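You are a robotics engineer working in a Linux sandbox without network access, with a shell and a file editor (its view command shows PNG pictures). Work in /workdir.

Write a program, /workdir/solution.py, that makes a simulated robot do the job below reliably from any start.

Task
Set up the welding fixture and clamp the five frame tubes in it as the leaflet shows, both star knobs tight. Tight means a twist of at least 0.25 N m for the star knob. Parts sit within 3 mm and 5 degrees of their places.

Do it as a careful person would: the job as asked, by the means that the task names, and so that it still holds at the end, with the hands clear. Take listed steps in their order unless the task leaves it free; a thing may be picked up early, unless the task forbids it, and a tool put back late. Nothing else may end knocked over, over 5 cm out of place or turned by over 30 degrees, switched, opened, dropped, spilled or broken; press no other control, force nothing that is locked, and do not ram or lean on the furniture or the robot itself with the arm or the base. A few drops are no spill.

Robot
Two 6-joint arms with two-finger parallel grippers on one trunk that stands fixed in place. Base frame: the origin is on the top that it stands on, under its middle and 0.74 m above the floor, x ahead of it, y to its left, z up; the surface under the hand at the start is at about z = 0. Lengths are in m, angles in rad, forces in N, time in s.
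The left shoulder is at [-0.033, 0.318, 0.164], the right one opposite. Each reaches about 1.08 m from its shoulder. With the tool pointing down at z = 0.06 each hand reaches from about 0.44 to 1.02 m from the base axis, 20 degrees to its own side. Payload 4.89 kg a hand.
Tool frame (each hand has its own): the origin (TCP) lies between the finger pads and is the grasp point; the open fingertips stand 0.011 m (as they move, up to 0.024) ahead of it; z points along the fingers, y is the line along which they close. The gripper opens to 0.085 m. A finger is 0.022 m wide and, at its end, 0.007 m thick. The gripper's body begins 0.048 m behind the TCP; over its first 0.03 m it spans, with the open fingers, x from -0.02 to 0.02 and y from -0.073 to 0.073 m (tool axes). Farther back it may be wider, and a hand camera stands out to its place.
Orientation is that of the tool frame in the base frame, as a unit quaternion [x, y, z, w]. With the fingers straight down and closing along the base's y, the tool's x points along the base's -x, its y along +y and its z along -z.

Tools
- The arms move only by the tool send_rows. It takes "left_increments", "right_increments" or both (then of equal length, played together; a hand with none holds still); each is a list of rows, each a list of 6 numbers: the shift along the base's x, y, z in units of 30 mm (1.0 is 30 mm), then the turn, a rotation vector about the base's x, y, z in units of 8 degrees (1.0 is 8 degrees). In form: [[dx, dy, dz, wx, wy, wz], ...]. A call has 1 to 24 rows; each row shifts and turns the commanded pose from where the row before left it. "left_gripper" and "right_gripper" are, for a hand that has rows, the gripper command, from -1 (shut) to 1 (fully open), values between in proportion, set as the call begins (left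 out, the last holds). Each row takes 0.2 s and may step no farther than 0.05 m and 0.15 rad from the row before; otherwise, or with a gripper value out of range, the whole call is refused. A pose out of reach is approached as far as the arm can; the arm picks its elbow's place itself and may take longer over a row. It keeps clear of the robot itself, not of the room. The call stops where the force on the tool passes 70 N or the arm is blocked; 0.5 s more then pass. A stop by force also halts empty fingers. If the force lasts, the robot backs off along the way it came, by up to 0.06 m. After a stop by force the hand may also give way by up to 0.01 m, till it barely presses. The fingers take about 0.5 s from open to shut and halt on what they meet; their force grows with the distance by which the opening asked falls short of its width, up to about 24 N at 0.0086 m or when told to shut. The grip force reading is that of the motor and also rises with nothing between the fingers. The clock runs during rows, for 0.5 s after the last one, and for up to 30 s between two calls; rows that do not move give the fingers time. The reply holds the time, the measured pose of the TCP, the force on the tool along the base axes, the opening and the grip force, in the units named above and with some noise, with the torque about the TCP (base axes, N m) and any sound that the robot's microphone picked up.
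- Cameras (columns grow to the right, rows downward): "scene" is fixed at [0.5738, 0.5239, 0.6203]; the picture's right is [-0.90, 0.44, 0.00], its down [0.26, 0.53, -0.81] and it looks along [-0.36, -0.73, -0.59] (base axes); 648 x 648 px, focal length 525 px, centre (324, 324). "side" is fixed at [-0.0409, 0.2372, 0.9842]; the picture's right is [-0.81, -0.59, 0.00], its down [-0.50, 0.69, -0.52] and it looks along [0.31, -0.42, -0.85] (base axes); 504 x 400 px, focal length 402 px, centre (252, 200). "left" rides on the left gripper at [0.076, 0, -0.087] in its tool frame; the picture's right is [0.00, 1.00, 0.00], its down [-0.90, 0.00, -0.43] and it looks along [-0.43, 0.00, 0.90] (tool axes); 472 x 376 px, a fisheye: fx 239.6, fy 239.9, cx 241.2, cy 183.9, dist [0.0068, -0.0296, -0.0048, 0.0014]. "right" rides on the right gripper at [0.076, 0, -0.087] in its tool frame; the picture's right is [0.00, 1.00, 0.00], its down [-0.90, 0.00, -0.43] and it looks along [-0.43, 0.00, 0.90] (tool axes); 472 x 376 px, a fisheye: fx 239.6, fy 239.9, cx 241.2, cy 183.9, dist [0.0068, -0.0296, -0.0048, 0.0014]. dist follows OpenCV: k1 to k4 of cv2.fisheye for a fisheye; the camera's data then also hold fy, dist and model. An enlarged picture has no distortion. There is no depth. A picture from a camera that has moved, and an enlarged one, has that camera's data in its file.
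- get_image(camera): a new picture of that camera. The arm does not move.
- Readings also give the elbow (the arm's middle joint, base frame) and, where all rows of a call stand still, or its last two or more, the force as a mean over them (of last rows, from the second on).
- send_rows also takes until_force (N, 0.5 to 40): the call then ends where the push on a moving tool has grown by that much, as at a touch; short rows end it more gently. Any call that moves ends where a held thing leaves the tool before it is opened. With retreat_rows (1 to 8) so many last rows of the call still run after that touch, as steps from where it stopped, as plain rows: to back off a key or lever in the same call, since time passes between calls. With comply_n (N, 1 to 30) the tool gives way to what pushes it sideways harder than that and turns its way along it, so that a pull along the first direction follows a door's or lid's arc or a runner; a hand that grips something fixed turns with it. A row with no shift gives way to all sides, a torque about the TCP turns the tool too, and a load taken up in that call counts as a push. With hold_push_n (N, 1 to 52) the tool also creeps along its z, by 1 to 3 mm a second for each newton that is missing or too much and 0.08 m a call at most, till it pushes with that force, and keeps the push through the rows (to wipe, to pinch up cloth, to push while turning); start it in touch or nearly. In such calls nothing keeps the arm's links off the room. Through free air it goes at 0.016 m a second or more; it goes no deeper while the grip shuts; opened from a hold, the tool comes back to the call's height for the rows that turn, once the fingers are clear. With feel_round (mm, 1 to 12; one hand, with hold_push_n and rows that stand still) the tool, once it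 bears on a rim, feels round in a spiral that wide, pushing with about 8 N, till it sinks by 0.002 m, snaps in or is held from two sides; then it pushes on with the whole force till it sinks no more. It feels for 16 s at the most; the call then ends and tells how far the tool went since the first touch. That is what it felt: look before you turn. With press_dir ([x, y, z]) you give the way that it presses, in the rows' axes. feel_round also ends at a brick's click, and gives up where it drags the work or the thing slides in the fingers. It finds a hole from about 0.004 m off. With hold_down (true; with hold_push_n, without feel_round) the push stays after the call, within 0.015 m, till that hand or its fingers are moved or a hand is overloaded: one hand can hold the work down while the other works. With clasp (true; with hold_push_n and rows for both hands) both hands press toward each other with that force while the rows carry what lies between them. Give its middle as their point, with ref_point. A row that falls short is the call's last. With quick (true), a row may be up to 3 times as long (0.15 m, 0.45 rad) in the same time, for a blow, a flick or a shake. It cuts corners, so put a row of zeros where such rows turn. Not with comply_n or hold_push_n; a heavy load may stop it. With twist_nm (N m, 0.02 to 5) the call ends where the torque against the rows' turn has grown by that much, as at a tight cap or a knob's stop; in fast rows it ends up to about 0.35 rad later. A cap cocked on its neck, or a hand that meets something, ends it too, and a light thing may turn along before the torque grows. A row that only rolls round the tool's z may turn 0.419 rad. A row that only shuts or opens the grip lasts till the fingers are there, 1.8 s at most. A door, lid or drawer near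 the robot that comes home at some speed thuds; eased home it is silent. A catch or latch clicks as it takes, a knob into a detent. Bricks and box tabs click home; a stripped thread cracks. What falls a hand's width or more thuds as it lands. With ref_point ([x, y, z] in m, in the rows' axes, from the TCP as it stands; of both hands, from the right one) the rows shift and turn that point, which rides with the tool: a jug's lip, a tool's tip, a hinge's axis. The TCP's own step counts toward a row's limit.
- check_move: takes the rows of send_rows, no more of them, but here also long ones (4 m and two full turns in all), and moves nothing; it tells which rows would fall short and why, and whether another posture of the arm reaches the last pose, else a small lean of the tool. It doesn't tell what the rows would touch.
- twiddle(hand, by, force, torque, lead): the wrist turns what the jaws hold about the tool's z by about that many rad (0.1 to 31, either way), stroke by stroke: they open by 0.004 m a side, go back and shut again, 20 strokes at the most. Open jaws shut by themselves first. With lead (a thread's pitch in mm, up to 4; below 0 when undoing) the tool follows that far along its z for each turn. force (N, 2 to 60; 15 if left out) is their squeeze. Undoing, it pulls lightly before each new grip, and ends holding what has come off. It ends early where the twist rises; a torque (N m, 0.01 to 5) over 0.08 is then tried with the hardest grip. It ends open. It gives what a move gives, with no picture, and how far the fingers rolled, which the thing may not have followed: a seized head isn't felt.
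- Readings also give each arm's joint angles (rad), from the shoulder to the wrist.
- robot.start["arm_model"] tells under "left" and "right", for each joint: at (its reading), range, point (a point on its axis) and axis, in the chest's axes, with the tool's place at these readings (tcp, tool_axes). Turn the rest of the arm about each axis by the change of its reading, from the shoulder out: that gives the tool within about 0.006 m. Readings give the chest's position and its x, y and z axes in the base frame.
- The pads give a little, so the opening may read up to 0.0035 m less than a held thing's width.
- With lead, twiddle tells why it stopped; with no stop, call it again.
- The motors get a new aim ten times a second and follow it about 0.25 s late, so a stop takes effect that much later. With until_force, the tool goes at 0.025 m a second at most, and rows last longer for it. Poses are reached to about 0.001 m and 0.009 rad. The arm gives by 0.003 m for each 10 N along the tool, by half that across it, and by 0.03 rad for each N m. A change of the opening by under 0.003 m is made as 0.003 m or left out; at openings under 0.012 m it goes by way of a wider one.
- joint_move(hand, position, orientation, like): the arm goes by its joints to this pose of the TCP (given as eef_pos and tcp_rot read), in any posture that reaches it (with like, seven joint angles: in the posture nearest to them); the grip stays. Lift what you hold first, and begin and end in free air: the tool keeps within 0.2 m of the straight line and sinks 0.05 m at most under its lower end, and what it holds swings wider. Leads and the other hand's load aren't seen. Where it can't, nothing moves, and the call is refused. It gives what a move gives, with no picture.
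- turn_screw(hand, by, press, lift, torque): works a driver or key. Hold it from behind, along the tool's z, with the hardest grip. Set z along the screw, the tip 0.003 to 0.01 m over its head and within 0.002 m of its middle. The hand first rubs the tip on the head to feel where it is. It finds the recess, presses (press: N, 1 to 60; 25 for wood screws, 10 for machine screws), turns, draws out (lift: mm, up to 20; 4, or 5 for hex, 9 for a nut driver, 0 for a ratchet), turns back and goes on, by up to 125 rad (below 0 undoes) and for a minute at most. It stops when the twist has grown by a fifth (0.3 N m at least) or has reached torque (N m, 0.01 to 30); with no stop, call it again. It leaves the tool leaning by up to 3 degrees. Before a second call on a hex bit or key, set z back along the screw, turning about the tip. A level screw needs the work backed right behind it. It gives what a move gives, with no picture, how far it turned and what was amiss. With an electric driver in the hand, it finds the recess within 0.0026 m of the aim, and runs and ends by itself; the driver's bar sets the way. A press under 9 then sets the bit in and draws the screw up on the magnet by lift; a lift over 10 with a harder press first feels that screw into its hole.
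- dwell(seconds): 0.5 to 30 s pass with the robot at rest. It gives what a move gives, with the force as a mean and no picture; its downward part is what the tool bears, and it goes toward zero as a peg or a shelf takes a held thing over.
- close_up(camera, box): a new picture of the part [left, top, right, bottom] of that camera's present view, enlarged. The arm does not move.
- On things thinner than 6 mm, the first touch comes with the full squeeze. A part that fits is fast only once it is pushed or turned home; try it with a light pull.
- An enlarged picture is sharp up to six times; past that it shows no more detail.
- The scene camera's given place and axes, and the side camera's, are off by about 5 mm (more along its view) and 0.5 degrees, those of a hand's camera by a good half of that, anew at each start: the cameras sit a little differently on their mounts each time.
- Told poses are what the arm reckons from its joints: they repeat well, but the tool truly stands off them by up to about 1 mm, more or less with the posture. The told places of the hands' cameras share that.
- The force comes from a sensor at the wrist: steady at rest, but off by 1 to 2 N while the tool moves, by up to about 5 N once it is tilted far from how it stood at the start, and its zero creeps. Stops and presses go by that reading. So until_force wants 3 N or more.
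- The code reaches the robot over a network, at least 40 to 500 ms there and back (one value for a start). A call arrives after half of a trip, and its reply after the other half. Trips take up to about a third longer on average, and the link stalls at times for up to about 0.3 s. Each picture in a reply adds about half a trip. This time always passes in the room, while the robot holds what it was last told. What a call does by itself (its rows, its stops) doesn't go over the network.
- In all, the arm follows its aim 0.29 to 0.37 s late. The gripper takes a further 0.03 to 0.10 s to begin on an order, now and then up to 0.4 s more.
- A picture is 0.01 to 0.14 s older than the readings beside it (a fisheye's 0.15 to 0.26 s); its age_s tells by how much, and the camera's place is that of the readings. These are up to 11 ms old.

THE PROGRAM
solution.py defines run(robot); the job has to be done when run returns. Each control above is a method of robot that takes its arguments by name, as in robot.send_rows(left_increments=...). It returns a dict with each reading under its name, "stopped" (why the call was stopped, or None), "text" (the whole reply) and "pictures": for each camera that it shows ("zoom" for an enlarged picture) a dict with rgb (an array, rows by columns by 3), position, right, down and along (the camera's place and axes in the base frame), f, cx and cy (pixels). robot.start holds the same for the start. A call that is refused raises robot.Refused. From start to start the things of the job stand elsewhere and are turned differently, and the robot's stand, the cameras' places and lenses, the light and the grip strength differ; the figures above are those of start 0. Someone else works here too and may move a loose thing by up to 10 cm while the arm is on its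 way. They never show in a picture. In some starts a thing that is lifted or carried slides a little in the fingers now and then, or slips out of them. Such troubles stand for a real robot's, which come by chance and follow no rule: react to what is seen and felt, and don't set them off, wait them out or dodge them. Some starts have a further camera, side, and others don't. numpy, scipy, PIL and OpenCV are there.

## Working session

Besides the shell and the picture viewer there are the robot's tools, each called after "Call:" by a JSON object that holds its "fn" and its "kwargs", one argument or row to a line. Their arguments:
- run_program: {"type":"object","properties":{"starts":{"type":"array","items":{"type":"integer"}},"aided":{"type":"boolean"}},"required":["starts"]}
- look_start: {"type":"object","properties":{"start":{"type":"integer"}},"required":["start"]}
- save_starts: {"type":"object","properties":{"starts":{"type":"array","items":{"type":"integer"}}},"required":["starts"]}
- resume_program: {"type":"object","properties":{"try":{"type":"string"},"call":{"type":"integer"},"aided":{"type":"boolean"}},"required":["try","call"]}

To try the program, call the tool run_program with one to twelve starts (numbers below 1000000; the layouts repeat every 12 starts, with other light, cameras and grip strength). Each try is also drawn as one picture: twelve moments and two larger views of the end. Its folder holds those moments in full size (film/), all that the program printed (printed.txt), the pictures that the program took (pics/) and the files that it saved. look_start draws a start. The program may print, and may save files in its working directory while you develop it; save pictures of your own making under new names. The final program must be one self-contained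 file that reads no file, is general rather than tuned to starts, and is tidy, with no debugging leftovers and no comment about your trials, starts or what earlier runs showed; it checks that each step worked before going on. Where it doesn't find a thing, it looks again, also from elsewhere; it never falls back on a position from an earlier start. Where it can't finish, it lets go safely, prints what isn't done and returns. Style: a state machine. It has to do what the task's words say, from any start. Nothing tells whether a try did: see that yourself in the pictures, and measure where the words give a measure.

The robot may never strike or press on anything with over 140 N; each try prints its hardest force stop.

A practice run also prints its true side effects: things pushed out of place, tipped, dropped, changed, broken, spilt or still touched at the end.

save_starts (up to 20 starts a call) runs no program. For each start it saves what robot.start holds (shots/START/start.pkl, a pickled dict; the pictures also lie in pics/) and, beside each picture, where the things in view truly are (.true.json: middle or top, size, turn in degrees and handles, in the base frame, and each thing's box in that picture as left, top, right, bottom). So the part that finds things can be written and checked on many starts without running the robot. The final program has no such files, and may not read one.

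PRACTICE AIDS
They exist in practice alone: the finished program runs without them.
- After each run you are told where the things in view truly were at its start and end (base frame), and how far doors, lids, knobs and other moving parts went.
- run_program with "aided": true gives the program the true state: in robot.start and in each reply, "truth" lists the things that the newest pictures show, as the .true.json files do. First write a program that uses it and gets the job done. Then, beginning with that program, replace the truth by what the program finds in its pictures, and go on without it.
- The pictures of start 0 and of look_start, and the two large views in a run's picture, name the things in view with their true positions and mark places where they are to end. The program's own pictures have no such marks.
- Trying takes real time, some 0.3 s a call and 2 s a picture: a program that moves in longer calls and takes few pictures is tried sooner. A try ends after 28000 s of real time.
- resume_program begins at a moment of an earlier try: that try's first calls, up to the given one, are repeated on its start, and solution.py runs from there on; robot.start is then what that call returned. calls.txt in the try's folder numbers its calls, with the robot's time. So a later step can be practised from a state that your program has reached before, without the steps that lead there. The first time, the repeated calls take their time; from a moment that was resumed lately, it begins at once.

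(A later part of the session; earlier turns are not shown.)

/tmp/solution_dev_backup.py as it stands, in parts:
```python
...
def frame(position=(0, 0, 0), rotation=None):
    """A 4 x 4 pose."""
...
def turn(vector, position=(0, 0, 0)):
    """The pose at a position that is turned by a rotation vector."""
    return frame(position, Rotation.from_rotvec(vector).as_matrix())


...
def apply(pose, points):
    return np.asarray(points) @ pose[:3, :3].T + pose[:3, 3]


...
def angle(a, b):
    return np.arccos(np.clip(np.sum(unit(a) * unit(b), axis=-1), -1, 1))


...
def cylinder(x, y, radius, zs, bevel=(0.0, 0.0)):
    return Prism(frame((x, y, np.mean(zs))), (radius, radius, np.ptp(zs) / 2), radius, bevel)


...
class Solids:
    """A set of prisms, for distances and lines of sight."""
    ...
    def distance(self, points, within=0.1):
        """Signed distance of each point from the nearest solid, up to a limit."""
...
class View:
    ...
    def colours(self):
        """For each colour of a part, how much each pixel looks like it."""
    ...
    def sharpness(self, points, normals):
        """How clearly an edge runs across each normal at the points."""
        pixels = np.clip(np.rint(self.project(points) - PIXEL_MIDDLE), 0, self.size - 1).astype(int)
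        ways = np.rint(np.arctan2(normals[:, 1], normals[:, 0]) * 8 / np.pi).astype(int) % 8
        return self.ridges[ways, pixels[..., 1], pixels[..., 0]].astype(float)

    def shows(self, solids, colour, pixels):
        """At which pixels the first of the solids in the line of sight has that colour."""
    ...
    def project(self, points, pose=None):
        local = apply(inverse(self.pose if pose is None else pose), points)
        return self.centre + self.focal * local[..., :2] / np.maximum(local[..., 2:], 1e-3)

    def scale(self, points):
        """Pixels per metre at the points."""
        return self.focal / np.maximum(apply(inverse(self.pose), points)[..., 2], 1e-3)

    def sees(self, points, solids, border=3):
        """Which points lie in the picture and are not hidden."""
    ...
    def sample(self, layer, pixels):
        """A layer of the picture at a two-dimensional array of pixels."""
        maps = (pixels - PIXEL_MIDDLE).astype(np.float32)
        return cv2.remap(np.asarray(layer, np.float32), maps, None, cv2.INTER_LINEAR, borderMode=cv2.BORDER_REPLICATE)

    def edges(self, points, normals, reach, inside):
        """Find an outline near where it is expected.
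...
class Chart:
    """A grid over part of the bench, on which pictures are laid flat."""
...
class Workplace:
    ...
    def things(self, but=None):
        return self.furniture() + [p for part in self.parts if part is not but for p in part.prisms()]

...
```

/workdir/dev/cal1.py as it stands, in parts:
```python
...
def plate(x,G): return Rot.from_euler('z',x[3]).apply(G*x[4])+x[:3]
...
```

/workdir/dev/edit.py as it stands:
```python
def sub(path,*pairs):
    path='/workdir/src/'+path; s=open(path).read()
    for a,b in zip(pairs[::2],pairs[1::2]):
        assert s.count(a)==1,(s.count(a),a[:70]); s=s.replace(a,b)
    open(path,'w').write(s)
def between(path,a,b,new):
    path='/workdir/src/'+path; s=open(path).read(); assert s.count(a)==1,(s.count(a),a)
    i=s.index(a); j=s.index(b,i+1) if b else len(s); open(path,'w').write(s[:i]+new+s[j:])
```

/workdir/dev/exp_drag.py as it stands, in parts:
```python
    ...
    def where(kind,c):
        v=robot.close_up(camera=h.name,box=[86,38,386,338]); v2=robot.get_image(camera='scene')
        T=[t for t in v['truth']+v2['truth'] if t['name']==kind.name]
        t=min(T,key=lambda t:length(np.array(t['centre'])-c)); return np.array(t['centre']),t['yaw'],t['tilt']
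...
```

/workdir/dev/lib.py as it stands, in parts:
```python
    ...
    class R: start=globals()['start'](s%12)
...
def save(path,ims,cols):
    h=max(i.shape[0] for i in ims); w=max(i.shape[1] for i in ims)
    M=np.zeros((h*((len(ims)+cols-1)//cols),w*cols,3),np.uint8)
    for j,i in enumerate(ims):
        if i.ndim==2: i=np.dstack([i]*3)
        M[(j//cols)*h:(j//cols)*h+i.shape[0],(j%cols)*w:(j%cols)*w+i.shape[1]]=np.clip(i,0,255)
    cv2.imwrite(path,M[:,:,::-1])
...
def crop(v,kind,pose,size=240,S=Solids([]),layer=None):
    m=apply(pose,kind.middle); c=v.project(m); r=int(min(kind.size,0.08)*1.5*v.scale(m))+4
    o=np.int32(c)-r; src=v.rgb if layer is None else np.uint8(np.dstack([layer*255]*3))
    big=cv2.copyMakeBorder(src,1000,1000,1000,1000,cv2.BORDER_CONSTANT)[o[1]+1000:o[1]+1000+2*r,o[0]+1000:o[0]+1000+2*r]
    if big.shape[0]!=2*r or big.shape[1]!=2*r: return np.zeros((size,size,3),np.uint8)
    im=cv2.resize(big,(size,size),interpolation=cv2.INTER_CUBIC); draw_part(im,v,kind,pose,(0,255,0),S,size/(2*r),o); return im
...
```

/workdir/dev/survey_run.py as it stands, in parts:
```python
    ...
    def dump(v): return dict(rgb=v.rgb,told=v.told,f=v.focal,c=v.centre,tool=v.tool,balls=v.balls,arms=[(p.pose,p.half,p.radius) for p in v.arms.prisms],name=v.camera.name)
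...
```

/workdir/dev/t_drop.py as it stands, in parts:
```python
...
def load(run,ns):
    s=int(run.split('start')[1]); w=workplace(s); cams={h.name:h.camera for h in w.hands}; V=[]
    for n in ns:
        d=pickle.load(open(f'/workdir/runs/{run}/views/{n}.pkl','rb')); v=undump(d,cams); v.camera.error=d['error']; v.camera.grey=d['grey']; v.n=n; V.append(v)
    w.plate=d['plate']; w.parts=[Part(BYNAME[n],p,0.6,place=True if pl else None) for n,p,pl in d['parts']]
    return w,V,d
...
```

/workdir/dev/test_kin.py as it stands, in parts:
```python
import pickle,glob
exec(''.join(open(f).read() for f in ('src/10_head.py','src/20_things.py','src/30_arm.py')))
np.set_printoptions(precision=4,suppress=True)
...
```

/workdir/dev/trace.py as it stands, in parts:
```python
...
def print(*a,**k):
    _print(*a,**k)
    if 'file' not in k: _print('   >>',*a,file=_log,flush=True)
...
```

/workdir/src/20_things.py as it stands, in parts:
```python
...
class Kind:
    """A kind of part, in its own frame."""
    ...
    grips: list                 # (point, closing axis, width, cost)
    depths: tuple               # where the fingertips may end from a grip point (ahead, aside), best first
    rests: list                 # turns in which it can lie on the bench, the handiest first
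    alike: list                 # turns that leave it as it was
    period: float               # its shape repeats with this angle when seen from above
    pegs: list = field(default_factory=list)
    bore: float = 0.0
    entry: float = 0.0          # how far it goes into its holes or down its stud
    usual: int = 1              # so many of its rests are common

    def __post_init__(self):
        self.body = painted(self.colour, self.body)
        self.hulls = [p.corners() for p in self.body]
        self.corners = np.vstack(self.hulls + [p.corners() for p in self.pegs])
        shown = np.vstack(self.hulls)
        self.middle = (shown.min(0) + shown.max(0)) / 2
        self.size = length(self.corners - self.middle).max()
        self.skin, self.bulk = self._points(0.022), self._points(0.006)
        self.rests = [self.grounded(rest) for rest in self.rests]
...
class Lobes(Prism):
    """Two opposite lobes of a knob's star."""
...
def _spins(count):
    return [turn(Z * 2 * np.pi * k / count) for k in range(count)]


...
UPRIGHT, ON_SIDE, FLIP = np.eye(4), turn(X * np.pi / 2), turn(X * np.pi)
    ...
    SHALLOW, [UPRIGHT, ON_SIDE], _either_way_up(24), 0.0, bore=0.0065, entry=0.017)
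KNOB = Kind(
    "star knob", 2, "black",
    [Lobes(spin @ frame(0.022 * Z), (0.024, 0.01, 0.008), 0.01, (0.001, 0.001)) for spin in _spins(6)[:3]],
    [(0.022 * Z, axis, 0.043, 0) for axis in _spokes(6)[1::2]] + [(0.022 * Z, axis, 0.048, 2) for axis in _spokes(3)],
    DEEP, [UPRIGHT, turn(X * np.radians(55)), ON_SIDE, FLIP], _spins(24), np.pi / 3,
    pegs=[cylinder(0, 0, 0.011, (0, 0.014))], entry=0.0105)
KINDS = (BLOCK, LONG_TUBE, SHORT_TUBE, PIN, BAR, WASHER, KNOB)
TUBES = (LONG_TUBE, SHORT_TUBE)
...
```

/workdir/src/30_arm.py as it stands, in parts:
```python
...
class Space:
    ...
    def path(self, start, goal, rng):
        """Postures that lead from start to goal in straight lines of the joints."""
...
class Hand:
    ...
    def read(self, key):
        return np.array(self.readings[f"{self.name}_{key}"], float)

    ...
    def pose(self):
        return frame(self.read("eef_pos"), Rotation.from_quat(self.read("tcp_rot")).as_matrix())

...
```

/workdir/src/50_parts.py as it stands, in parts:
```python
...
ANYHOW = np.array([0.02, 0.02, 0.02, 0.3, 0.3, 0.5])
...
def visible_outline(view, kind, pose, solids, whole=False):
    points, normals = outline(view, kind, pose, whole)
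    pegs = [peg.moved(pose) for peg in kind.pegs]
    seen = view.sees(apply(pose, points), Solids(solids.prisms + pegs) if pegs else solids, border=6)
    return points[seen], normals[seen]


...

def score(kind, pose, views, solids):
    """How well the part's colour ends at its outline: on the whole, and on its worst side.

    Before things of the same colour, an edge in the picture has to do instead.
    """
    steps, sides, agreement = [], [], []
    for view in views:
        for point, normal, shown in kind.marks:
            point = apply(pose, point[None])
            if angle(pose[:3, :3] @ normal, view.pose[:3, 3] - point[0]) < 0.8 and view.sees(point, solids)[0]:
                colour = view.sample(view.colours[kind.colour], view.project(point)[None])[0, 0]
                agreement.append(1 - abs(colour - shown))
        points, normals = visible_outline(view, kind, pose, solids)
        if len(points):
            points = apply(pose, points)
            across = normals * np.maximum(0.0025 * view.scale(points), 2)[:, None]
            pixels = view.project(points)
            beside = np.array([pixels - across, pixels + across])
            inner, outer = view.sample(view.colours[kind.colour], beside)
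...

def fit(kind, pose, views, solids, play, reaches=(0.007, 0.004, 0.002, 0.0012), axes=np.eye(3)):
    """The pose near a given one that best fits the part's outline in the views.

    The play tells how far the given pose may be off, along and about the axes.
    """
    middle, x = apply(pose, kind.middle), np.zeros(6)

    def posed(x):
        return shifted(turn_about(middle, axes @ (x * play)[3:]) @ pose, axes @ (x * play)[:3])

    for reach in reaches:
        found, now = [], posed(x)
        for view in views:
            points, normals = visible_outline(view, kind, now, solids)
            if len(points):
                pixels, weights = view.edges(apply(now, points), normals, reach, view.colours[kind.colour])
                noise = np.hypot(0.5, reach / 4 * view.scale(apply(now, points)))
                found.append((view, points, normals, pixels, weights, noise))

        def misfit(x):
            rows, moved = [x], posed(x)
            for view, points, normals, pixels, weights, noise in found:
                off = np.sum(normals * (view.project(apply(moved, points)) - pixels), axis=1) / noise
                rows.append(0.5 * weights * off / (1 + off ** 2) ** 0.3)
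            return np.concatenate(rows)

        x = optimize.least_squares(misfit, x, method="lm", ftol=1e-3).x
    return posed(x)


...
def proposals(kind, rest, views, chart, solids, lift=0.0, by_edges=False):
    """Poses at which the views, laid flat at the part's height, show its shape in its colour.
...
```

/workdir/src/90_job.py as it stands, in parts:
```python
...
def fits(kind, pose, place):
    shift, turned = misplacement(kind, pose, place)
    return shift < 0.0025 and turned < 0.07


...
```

View /workdir/v/fits.png

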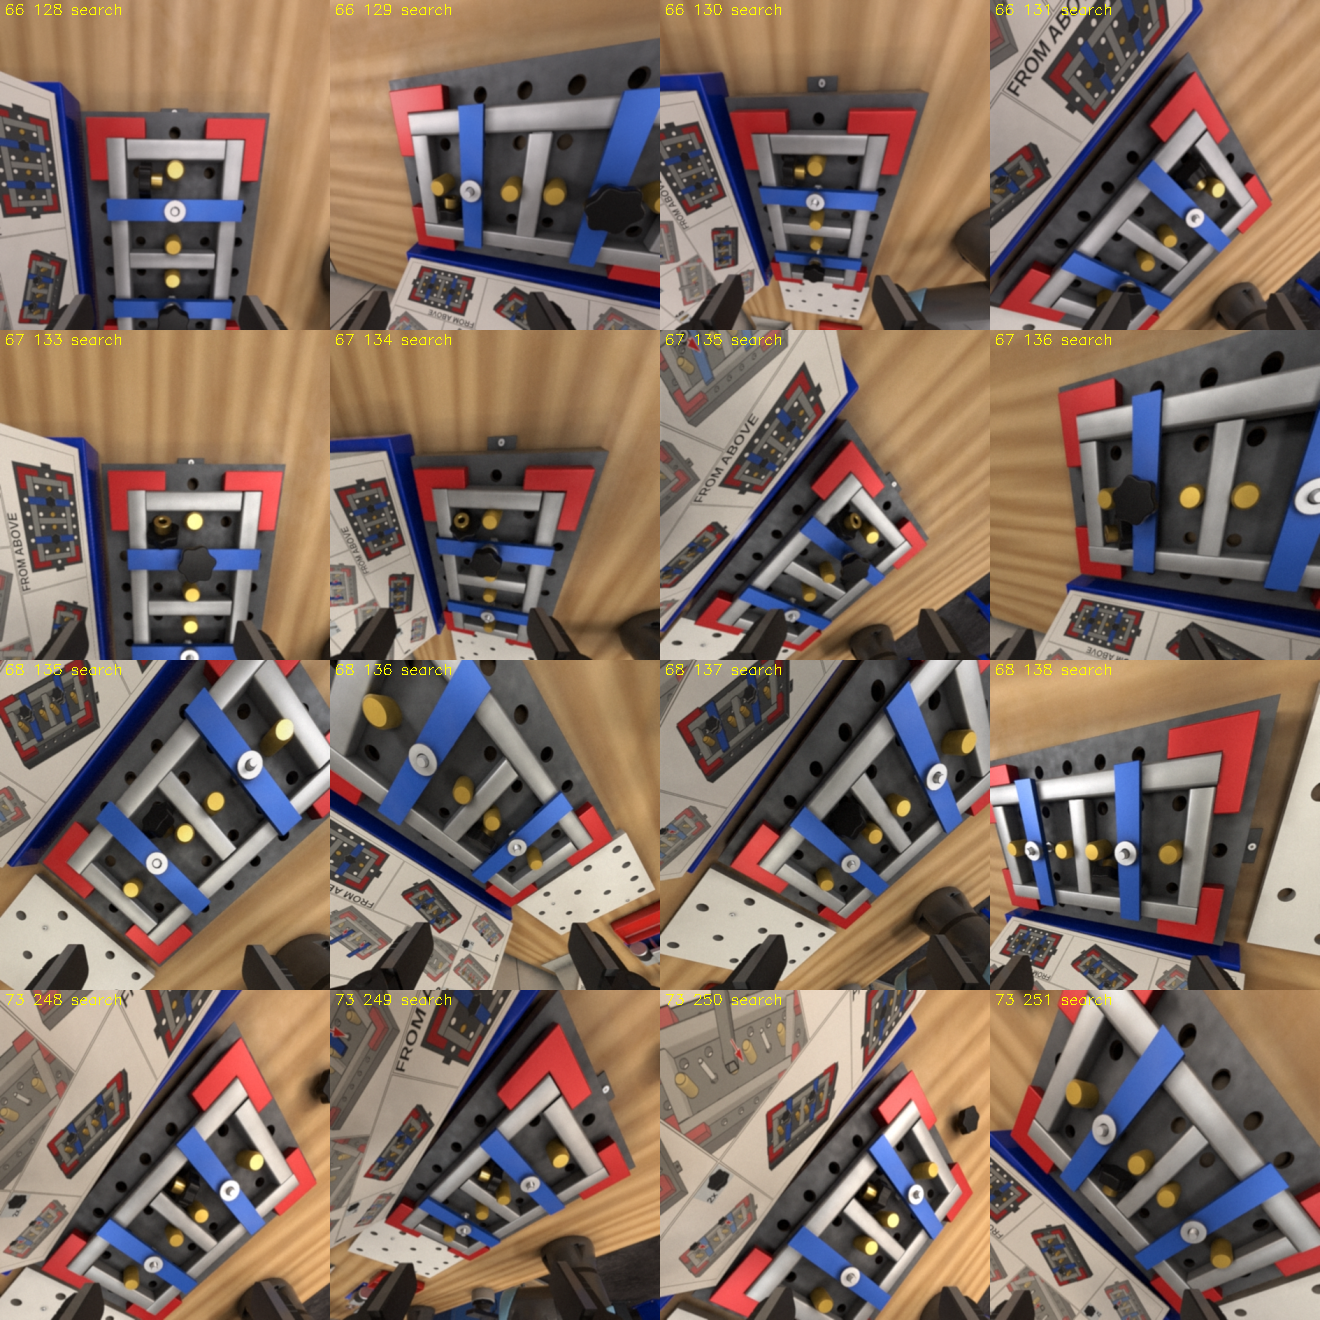

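```bash
cd /workdir && sed -n 1,200p src/40_sight.py
```

```text
# ------------------------------------------------------------------ pictures

PIXEL_MIDDLE = 0.25
GAMMA = 2.2


def told_pose(picture):
    axes = np.array([picture["right"], picture["down"], picture["along"]]).T
    return frame(picture["position"], Rotation.from_matrix(axes).as_matrix())


def above(values, level, softness):
    return special.expit((values - level) / softness).astype(np.float32)


class Camera:
    """A hand's fisheye camera, and what is learnt about it on the way."""

    def __init__(self, name, picture, tool):
        self.name = name
        self.mount = inverse(tool) @ told_pose(picture)
        self.focal, self.centre = picture["f"], np.array([picture["cx"], picture["cy"]])
        self.size = np.array(picture["rgb"].shape[1::-1])
        self.error = np.eye(4)          # the true camera in the frame of the told one
        self.grey = None                # the plate's colour as this camera shows it

    def pixels(self, tool, points):
        local = apply(inverse(tool @ self.mount), points)
        return self.centre + self.focal * unit(local[:, :2]) * angle(local, Z)[:, None]

    def box(self, tool, points):
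        """The square part of the fisheye picture that holds the points."""
        pixels = np.clip(self.pixels(tool, points), 0, self.size)
        low, high = pixels.min(0), pixels.max(0)
        side = np.clip(max(high - low), 80, 280)
        corner = np.clip((low + high - side) / 2, 0, self.size - side)
        return [int(v) for v in (*corner, *corner + side)]


class View:
    """An enlarged, undistorted picture, with the robot as it stood in it."""

    def __init__(self, picture, camera, tool, balls, arms):
        self.rgb, self.camera, self.tool = picture["rgb"], camera, tool
        self.told = told_pose(picture)
        self.focal, self.centre = picture["f"], np.array([picture["cx"], picture["cy"]])
        self.size = np.array(self.rgb.shape[1::-1])
        self.balls = np.c_[apply(tool, balls[:, :3]), balls[:, 3]]
        self.arms = Solids(arms)

    @property
    def pose(self):
        return self.told @ self.camera.error

    @cached_property
    def light(self):
        """The picture in linear light, where a blurred edge stays in its place."""
        return cv2.GaussianBlur((self.rgb.astype(np.float32) / 255) ** GAMMA, (0, 0), 0.7)

    @property
    def logs(self):
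        return np.log(cv2.GaussianBlur(self.rgb.astype(np.float32), (0, 0), 0.8) + 4)

    @cached_property
    def colours(self):
        """For each colour of a part, how much each pixel looks like it."""
        red, green, blue = (self.logs - self.camera.grey).transpose(2, 0, 1)
        a, b = (red - green) / 0.23, (green - blue) / 0.34      # the bench's wood is (1, 1)
        warmth = (a + b) / 2
        reddish, bluish = above(a - np.maximum(b, 0), 2, 0.3), above(-warmth, 0.9, 0.2)
        neutral = above(-np.abs(warmth), -0.5, 0.12)
        dark = above(-green - 0.7 * np.maximum(warmth, 0), -0.1, 0.15) * (1 - reddish) * (1 - bluish)
        layers = {"red": reddish, "blue": bluish,
                  "brass": above(b - a / 2, 1, 0.12),
                  "steel": neutral * (above(green, -0.5, 0.15) + above(green, 0.25, 0.12)) / 2,
                  "black": dark * (1 + above(-green, 0.3, 0.12)) / 2}
        return {colour: layer.astype(np.float16) for colour, layer in layers.items()}

    @cached_property
    def ridges(self):
        """For eight directions, how clearly (0 to 1) an edge runs across it at or next to each pixel."""
        right, down = np.gradient(np.log(cv2.GaussianBlur(self.rgb.astype(np.float32), (0, 0), 1.2) + 12), axis=(1, 0))
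        changes = (length(right * float(np.cos(t)) + down * float(np.sin(t))) for t in np.arange(8) * np.pi / 8)
        return np.array([cv2.dilate(c / (c + 0.04), np.ones((3, 3))) for c in changes], np.float16)

    def sharpness(self, points, normals):
        """How clearly an edge runs across each normal at the points."""
        pixels = np.clip(np.rint(self.project(points) - PIXEL_MIDDLE), 0, self.size - 1).astype(int)
        ways = np.rint(np.arctan2(normals[:, 1], normals[:, 0]) * 8 / np.pi).astype(int) % 8
        return self.ridges[ways, pixels[..., 1], pixels[..., 0]].astype(float)

    def shows(self, solids, colour, pixels):
        """At which pixels the first of the solids in the line of sight has that colour."""
        rays = unit(np.c_[(pixels - self.centre) / self.focal, np.ones(len(pixels))]) @ self.pose[:3, :3].T
        ranges = solids.of_colour(colour).first_hit(self.pose[:3, 3], rays)
        shown = np.isfinite(ranges)
        if shown.any():
            shown[shown] = ranges[shown] < solids.first_hit(self.pose[:3, 3], rays[shown]) + 1e-6
        return shown

    def project(self, points, pose=None):
        local = apply(inverse(self.pose if pose is None else pose), points)
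        return self.centre + self.focal * local[..., :2] / np.maximum(local[..., 2:], 1e-3)

    def scale(self, points):
        """Pixels per metre at the points."""
        return self.focal / np.maximum(apply(inverse(self.pose), points)[..., 2], 1e-3)

    def sees(self, points, solids, border=3):
        """Which points lie in the picture and are not hidden."""
        pixels, eye = self.project(points), self.pose[:3, 3]
        seen = np.all((pixels > border) & (pixels < self.size - 1 - border), axis=1)
        rays = points[seen] - eye
        free = np.min([solids.first_hit(eye, unit(rays)), self.arms.first_hit(eye, unit(rays)),
                       first_ball_hit(eye, unit(rays), self.balls)], axis=0)
        seen[seen] = free > length(rays) - 0.003
        return seen

    def sample(self, layer, pixels):
        """A layer of the picture at a two-dimensional array of pixels."""
        maps = (pixels - PIXEL_MIDDLE).astype(np.float32)
        return cv2.remap(np.asarray(layer, np.float32), maps, None, cv2.INTER_LINEAR, borderMode=cv2.BORDER_REPLICATE)

    def edges(self, points, normals, reach, inside):
        """Find an outline near where it is expected.

        It is sought along each point's outward normal in the picture, as a sharp change of
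        colour at which the layer `inside` falls off. Returns its pixels and their weights.
        """
        pixels = self.project(points)
        spans = np.maximum(reach * self.scale(points), 2.5)
        steps = np.linspace(-1.5, 1.5, 49)
        lines = pixels[:, None] + (spans[:, None] * steps)[..., None] * normals[:, None]
        beside = normals[:, None, ::-1] * (1.5, -1.5)
        colour = sum(self.sample(self.light, lines + k * beside) for k in (-1, 0, 1)) / 3
        change = length(ndimage.gaussian_filter1d(colour, 1.0, axis=1, order=1))
        fall = -ndimage.gaussian_filter1d(self.sample(inside, lines), 4.0, axis=1, order=1) * 10
        merit = np.sqrt(change) * (0.1 + np.clip(fall, 0, 1)) * np.exp(-steps ** 2 / 2) * (np.abs(steps) <= 1)
        peaks = (change >= np.roll(change, 1, 1)) & (change >= np.roll(change, -1, 1))
        best = np.argmax(merit * peaks, axis=1).clip(1, len(steps) - 2)
        rows = np.arange(len(points))
        before, peak, after = (change[rows, best + k] for k in (-1, 0, 1))
        fraction = np.clip((after - before) / np.maximum(4 * peak - 2 * before - 2 * after, 1e-9), -0.5, 0.5)
        offsets = spans * np.interp(best + fraction, np.arange(len(steps)), steps)
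        contrast = peak / (spans * (steps[1] - steps[0])) / (colour[rows, best].mean(1) + 0.005)
        weights = np.clip(contrast / 0.08, 0, 1) * np.clip(0.3 + fall[rows, best], 0, 1) * peaks[rows, best]
        return pixels + offsets[:, None] * normals, weights


class Chart:
    """A grid over part of the bench, on which pictures are laid flat."""

    PITCH = 0.002

    def __init__(self, low, high, plate=None):
        xs, ys = (np.arange(a, b, self.PITCH) for a, b in zip(low, high))
        self.xy = np.stack(np.meshgrid(xs, ys, indexing="ij"), axis=-1)
        self.shape = self.xy.shape[:2]
        self.ground = np.zeros(self.shape) if plate is None else ground(plate, self.xy)

    def points(self, height):
        return np.dstack([self.xy, self.ground + height])

    def lay(self, view, layer, height):
        return view.sample(layer, view.project(self.points(height)))

    def _where(self, test, height):
        """The cells whose points pass a test, worked out on a coarser grid."""
        coarse = self.points(height)[::3, ::3]
        passed = ndimage.binary_erosion(test(coarse.reshape(-1, 3)).reshape(coarse.shape[:2]), border_value=1)
        return passed.repeat(3, 0).repeat(3, 1)[:self.shape[0], :self.shape[1]]

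    def seen(self, view, solids, height):
        return self._where(lambda points: view.sees(points, solids), height)

    def clear_of(self, view, solids, colour, height):
        """The cells that have nothing of a colour behind them."""
        return self._where(lambda points: ~view.shows(solids, colour, view.project(points)), height)

    def grain(self, view, height):
        """How clearly edges run through the cells, by the cosine and sine of twice their normal's angle."""
        a, b = np.gradient(self.lay(view, view.logs, height), axis=(0, 1))
        return np.sum([a * a - b * b, 2 * a * b], axis=-1) / np.sum(a * a + b * b + 0.03 ** 2, axis=-1)

    def relief(self, solids):
        """How high the solids reach over each cell."""
        points = self.points(0).reshape(-1, 3)
        eye = points.mean(0) + 200 * Z
        rays = unit(points - eye)
        return np.maximum(eye[2] + solids.first_hit(eye, rays) * rays[:, 2], 0).reshape(self.shape)

    def covers(self, point):
        return np.all((point[:2] > self.xy[0, 0] + 0.04) & (point[:2] < self.xy[-1, -1] - 0.04))

    def cells(self, points):
        cells = np.rint((points[..., :2] - self.xy[0, 0]) / self.PITCH).astype(int)
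        return tuple(np.moveaxis(np.clip(cells, 0, np.subtract(self.shape, 1)), -1, 0))

    @classmethod
    def stencil(cls, radius):
```

```bash
cd /workdir && export OMP_NUM_THREADS=1 && cat > /tmp/t.py <<'EOF'
exec(open('/workdir/dev/t_drop.py').read().split("if __name__")[0])
ims=[]
for run,n0,xy in (('027_start66',128,(.035,-.117)),('027_start67',133,(.038,-.115)),('027_start68',135,(.036,.037)),('027_start73',248,(.04,-.04))):
    w,V,d=load(run,range(n0,n0+4)); S=Solids(w.things()); pose=w.plate@frame((*xy,0))
    for v in V:
        m=apply(pose,(0,0,.02)); c=v.project(m); r=int(.045*v.scale(m)); o=np.int32(c)-r
        big=cv2.copyMakeBorder(v.rgb,500,500,500,500,cv2.BORDER_CONSTANT)[o[1]+500:o[1]+500+2*r,o[0]+500:o[0]+500+2*r]
        ims.append(np.uint8(255*(cv2.resize(big,(280,280),interpolation=cv2.INTER_CUBIC)/255.)**.6))
    print(run,[round(v.scale(m)/1000,2) for v in V],np.exp(v.camera.grey))
save('/workdir/v/fits.png',ims,4)
EOF
python /tmp/t.py
```

```text
027_start66 [np.float64(1.07), np.float64(0.93), np.float64(0.96), np.float64(1.05)] [90.2791 88.4248 92.1125]
027_start67 [np.float64(1.04), np.float64(0.94), np.float64(0.94), np.float64(1.06)] [87.6601 87.0203 86.9412]
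027_start68 [np.float64(1.1), np.float64(0.92), np.float64(1.05), np.float64(1.0)] [93.334  92.295  91.0257]
027_start73 [np.float64(1.04), np.float64(0.94), np.float64(1.02), np.float64(1.1)] [92.3085 89.2367 86.8083]
```

View /workdir/v/fits.png

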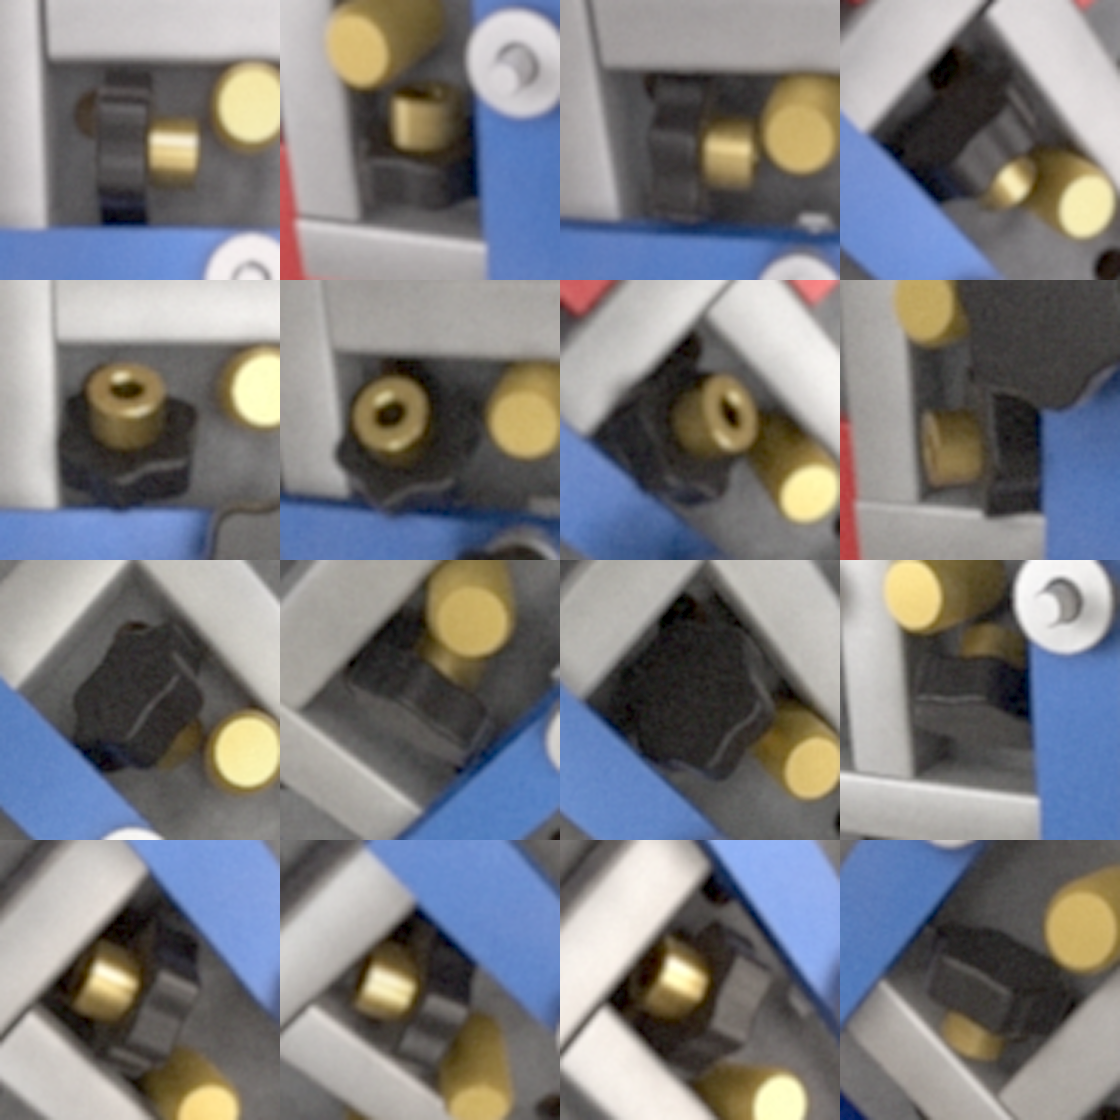

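```bash
cd /workdir && export OMP_NUM_THREADS=1 && cp -r src dev/src_before_hub && python - <<'EOF'
import sys; sys.path.insert(0,'/workdir/dev')
from edit import *
sub('20_things.py',
'''    usual: int = 1              # so many of its rests are common
''',
'''    usual: int = 1              # so many of its rests are common
    trim: tuple = ()            # pieces of another colour, each as a Kind
''',
'''KNOB = Kind(
    "star knob", 2, "black",
    [Lobes(spin @ frame(0.022 * Z), (0.024, 0.01, 0.008), 0.01, (0.001, 0.001)) for spin in _spins(6)[:3]],
''',
'''STAR = [Lobes(spin @ frame(0.022 * Z), (0.024, 0.01, 0.008), 0.01, (0.001, 0.001)) for spin in _spins(6)[:3]]
HUB = Kind("hub", 2, "brass", [cylinder(0, 0, 0.011, (0, 0.014))], [], (), [ON_SIDE], [], 0.0, pegs=STAR)
KNOB = Kind(
    "star knob", 2, "black", STAR,
''',
'''    pegs=[cylinder(0, 0, 0.011, (0, 0.014))], entry=0.0105)
''',
'''    pegs=HUB.body, entry=0.0105, trim=(HUB,))
''')
between('50_parts.py','def score(kind, pose, views, solids):','def fit(kind','''def contrast(kind, pose, views, solids):
    """How well a kind's colour ends at its outline: on the whole, and on its worst side.

    Before things of the same colour, an edge in the picture has to do instead.
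    """
    steps, sides = [], []
    for view in views:
        points, normals = visible_outline(view, kind, pose, solids)
        if len(points):
            points = apply(pose, points)
            across = normals * np.maximum(0.0025 * view.scale(points), 2)[:, None]
            pixels = view.project(points)
            beside = np.array([pixels - across, pixels + across])
            inner, outer = view.sample(view.colours[kind.colour], beside)
            step = inner - outer
            doubtful = np.any([view.shows(solids, kind.colour, side) for side in beside], axis=0)
            if doubtful.any():
                step = np.where(doubtful, inner * np.clip(2 * view.sharpness(points, normals) - 0.7, 0, 1), step)
            steps.append(step)
            way = normals @ view.pose[:2, :2].T
            sides.append(np.floor(np.arctan2(way[:, 1], way[:, 0]) * 4 / np.pi))
    if sum(map(len, steps)) < 12:
        return 0.0
    steps, sides = np.concatenate(steps), np.concatenate(sides)
    worst = min(steps[sides == k].mean() for k in set(sides) if np.sum(sides == k) > 1)
    return float(2 * steps.mean() + worst) / 3


def score(kind, pose, views, solids):
    """How well the views bear out a part at a pose."""
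    agreement = []
    for view, (point, normal, shown) in itertools.product(views, kind.marks):
        point = apply(pose, point[None])
        if angle(pose[:3, :3] @ normal, view.pose[:3, 3] - point[0]) < 0.8 and view.sees(point, solids)[0]:
            colour = view.sample(view.colours[kind.colour], view.project(point)[None])[0, 0]
            agreement.append(1 - abs(colour - shown))
    own = contrast(kind, pose, views, solids) * min(1, 0.5 + 0.7 * np.mean(agreement or [1]))
    return own + sum(0.6 * max(contrast(piece, pose, views, solids), 0) for piece in kind.trim)


''')
sub('50_parts.py',
'''        for view in views:
            points, normals = visible_outline(view, kind, now, solids)
            if len(points):
                pixels, weights = view.edges(apply(now, points), normals, reach, view.colours[kind.colour])
''',
'''        for view, piece in itertools.product(views, (kind, *kind.trim)):
            points, normals = visible_outline(view, piece, now, solids)
            if len(points):
                pixels, weights = view.edges(apply(now, points), normals, reach, view.colours[piece.colour])
''')
EOF
cat > dev/t_hub.py <<'EOF'
exec(open('/workdir/dev/t_drop.py').read().split("if __name__")[0])
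CASES=(('027_start66',128),('027_start67',133),('027_start68',135),('027_start73',248))
if __name__=='__main__':
  ims=[]; P={}
  for run,n0 in CASES:
    w,V,d=load(run,range(n0,n0+4)); S=Solids(w.things()); spot=d['lost'][1][:2]; chart=Chart(spot-.23,spot+.23,w.plate)
    print(run); specks=[]
    for lift in (0,0.012,0.024):
        ps=proposals(HUB,HUB.rests[0],V,chart,S,lift)
        print('  ',lift,[np.round(apply(p,HUB.middle)-w.plate[:3,3],3) for p in ps[:3]])
        specks+=[apply(p,HUB.middle)+Z*lift for p in ps[:1]]
    t=time.time(); R=[]
    for c in specks:
        for tilt,n in ((0,1),(.6,6),(1.1,10),(1.57,12),(2.1,10),(2.6,6),(np.pi,1)):
            for k in range(n):
                p=turn(Z*2*np.pi*k/n,c)@turn(X*tilt)@frame(-HUB.middle); p=fit(KNOB,p,V,S,ANYHOW,(0.007,0.004)); R.append((score(KNOB,p,V,S),p))
    R.sort(key=lambda r:-r[0]); R2=[]
    for s,p in R[:6]:
        for sp in (0,.35,.7):
            q=fit(KNOB,p@turn(Z*sp),V,S,ANYHOW,(0.004,0.002,0.0012)); R2.append((score(KNOB,q,V,S),q))
    R2.sort(key=lambda r:-r[0]); print('   t',round(time.time()-t))
    for s,p in R2[:4]: print(f'   {s:.2f} star {contrast(KNOB,p,V,S):.2f} hub {contrast(HUB,p,V,S):.2f}',np.round(apply(p,KNOB.middle)-w.plate[:3,3],3),np.round(p[:3,2],2),round(S.distance(apply(p,KNOB.bulk)).min(),4))
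    p=P[run]=R2[0][1]
    for v in V:
        v.rgb=np.uint8(255*(v.rgb/255.)**.6); ims.append(crop(v,KNOB,p,260,S))
  save('/workdir/v/fits.png',ims,4); pickle.dump(P,open('/workdir/dev/hub_poses.pkl','wb'))
EOF
python dev/t_hub.py
```

```text
027_start66
   0 [array([ 0.025, -0.114,  0.022])]
   0.012 [array([ 0.025, -0.116,  0.022])]
   0.024 [array([ 0.023, -0.112,  0.022])]
   t 18
   1.00 star 0.61 hub 0.65 [ 0.041 -0.116  0.024] [ 0.99 -0.06  0.14] -0.0033
   0.98 star 0.60 hub 0.63 [ 0.041 -0.117  0.024] [ 0.99 -0.09 -0.05] -0.004
   0.97 star 0.65 hub 0.53 [ 0.041 -0.117  0.023] [ 0.99 -0.05  0.12] -0.0058
   0.95 star 0.56 hub 0.64 [ 0.041 -0.116  0.021] [ 0.99 -0.07  0.14] -0.0053
027_start67
   0 [array([ 0.043, -0.118,  0.022])]
   0.012 [array([ 0.043, -0.118,  0.022])]
   0.024 [array([ 0.041, -0.118,  0.022])]
   t 17
   1.18 star 0.71 hub 0.78 [ 0.044 -0.107  0.024] [ 0.04  0.86 -0.51] -0.0054
   1.17 star 0.72 hub 0.75 [ 0.044 -0.107  0.023] [ 0.04  0.87 -0.5 ] -0.0063
   1.16 star 0.72 hub 0.74 [ 0.044 -0.108  0.023] [ 0.09  0.84 -0.54] -0.0064
   1.16 star 0.72 hub 0.73 [ 0.043 -0.106  0.023] [-0.01  0.91 -0.42] -0.0062
027_start68
   0 [array([0.021, 0.039, 0.022])]
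   0.012 []
   0.024 []
   t 7
   1.11 star 0.69 hub 0.71 [0.038 0.039 0.019] [0.78 0.09 0.62] -0.0056
   1.11 star 0.74 hub 0.61 [0.037 0.038 0.02 ] [0.8  0.05 0.6 ] -0.0053
   1.06 star 0.67 hub 0.65 [0.037 0.039 0.02 ] [0.78 0.11 0.61] -0.0057
   0.96 star 0.71 hub 0.43 [0.037 0.034 0.022] [ 0.81 -0.03  0.59] -0.004
027_start73
   0 [array([ 0.047, -0.029,  0.022]), array([-0.013, -0.261, -0.018])]
   0.012 [array([ 0.049, -0.031,  0.022]), array([-0.023, -0.255, -0.018])]
   0.024 [array([ 0.057, -0.031,  0.022])]
   t 16
   1.28 star 0.80 hub 0.80 [ 0.035 -0.037  0.02 ] [-0.95 -0.32  0.02] -0.0058
   1.23 star 0.76 hub 0.78 [ 0.035 -0.037  0.02 ] [-0.93 -0.36  0.05] -0.0059
   1.22 star 0.74 hub 0.80 [ 0.034 -0.036  0.021] [-0.95 -0.31  0.06] -0.005
   1.22 star 0.75 hub 0.77 [ 0.035 -0.039  0.023] [-0.93 -0.36 -0.  ] -0.0033
```

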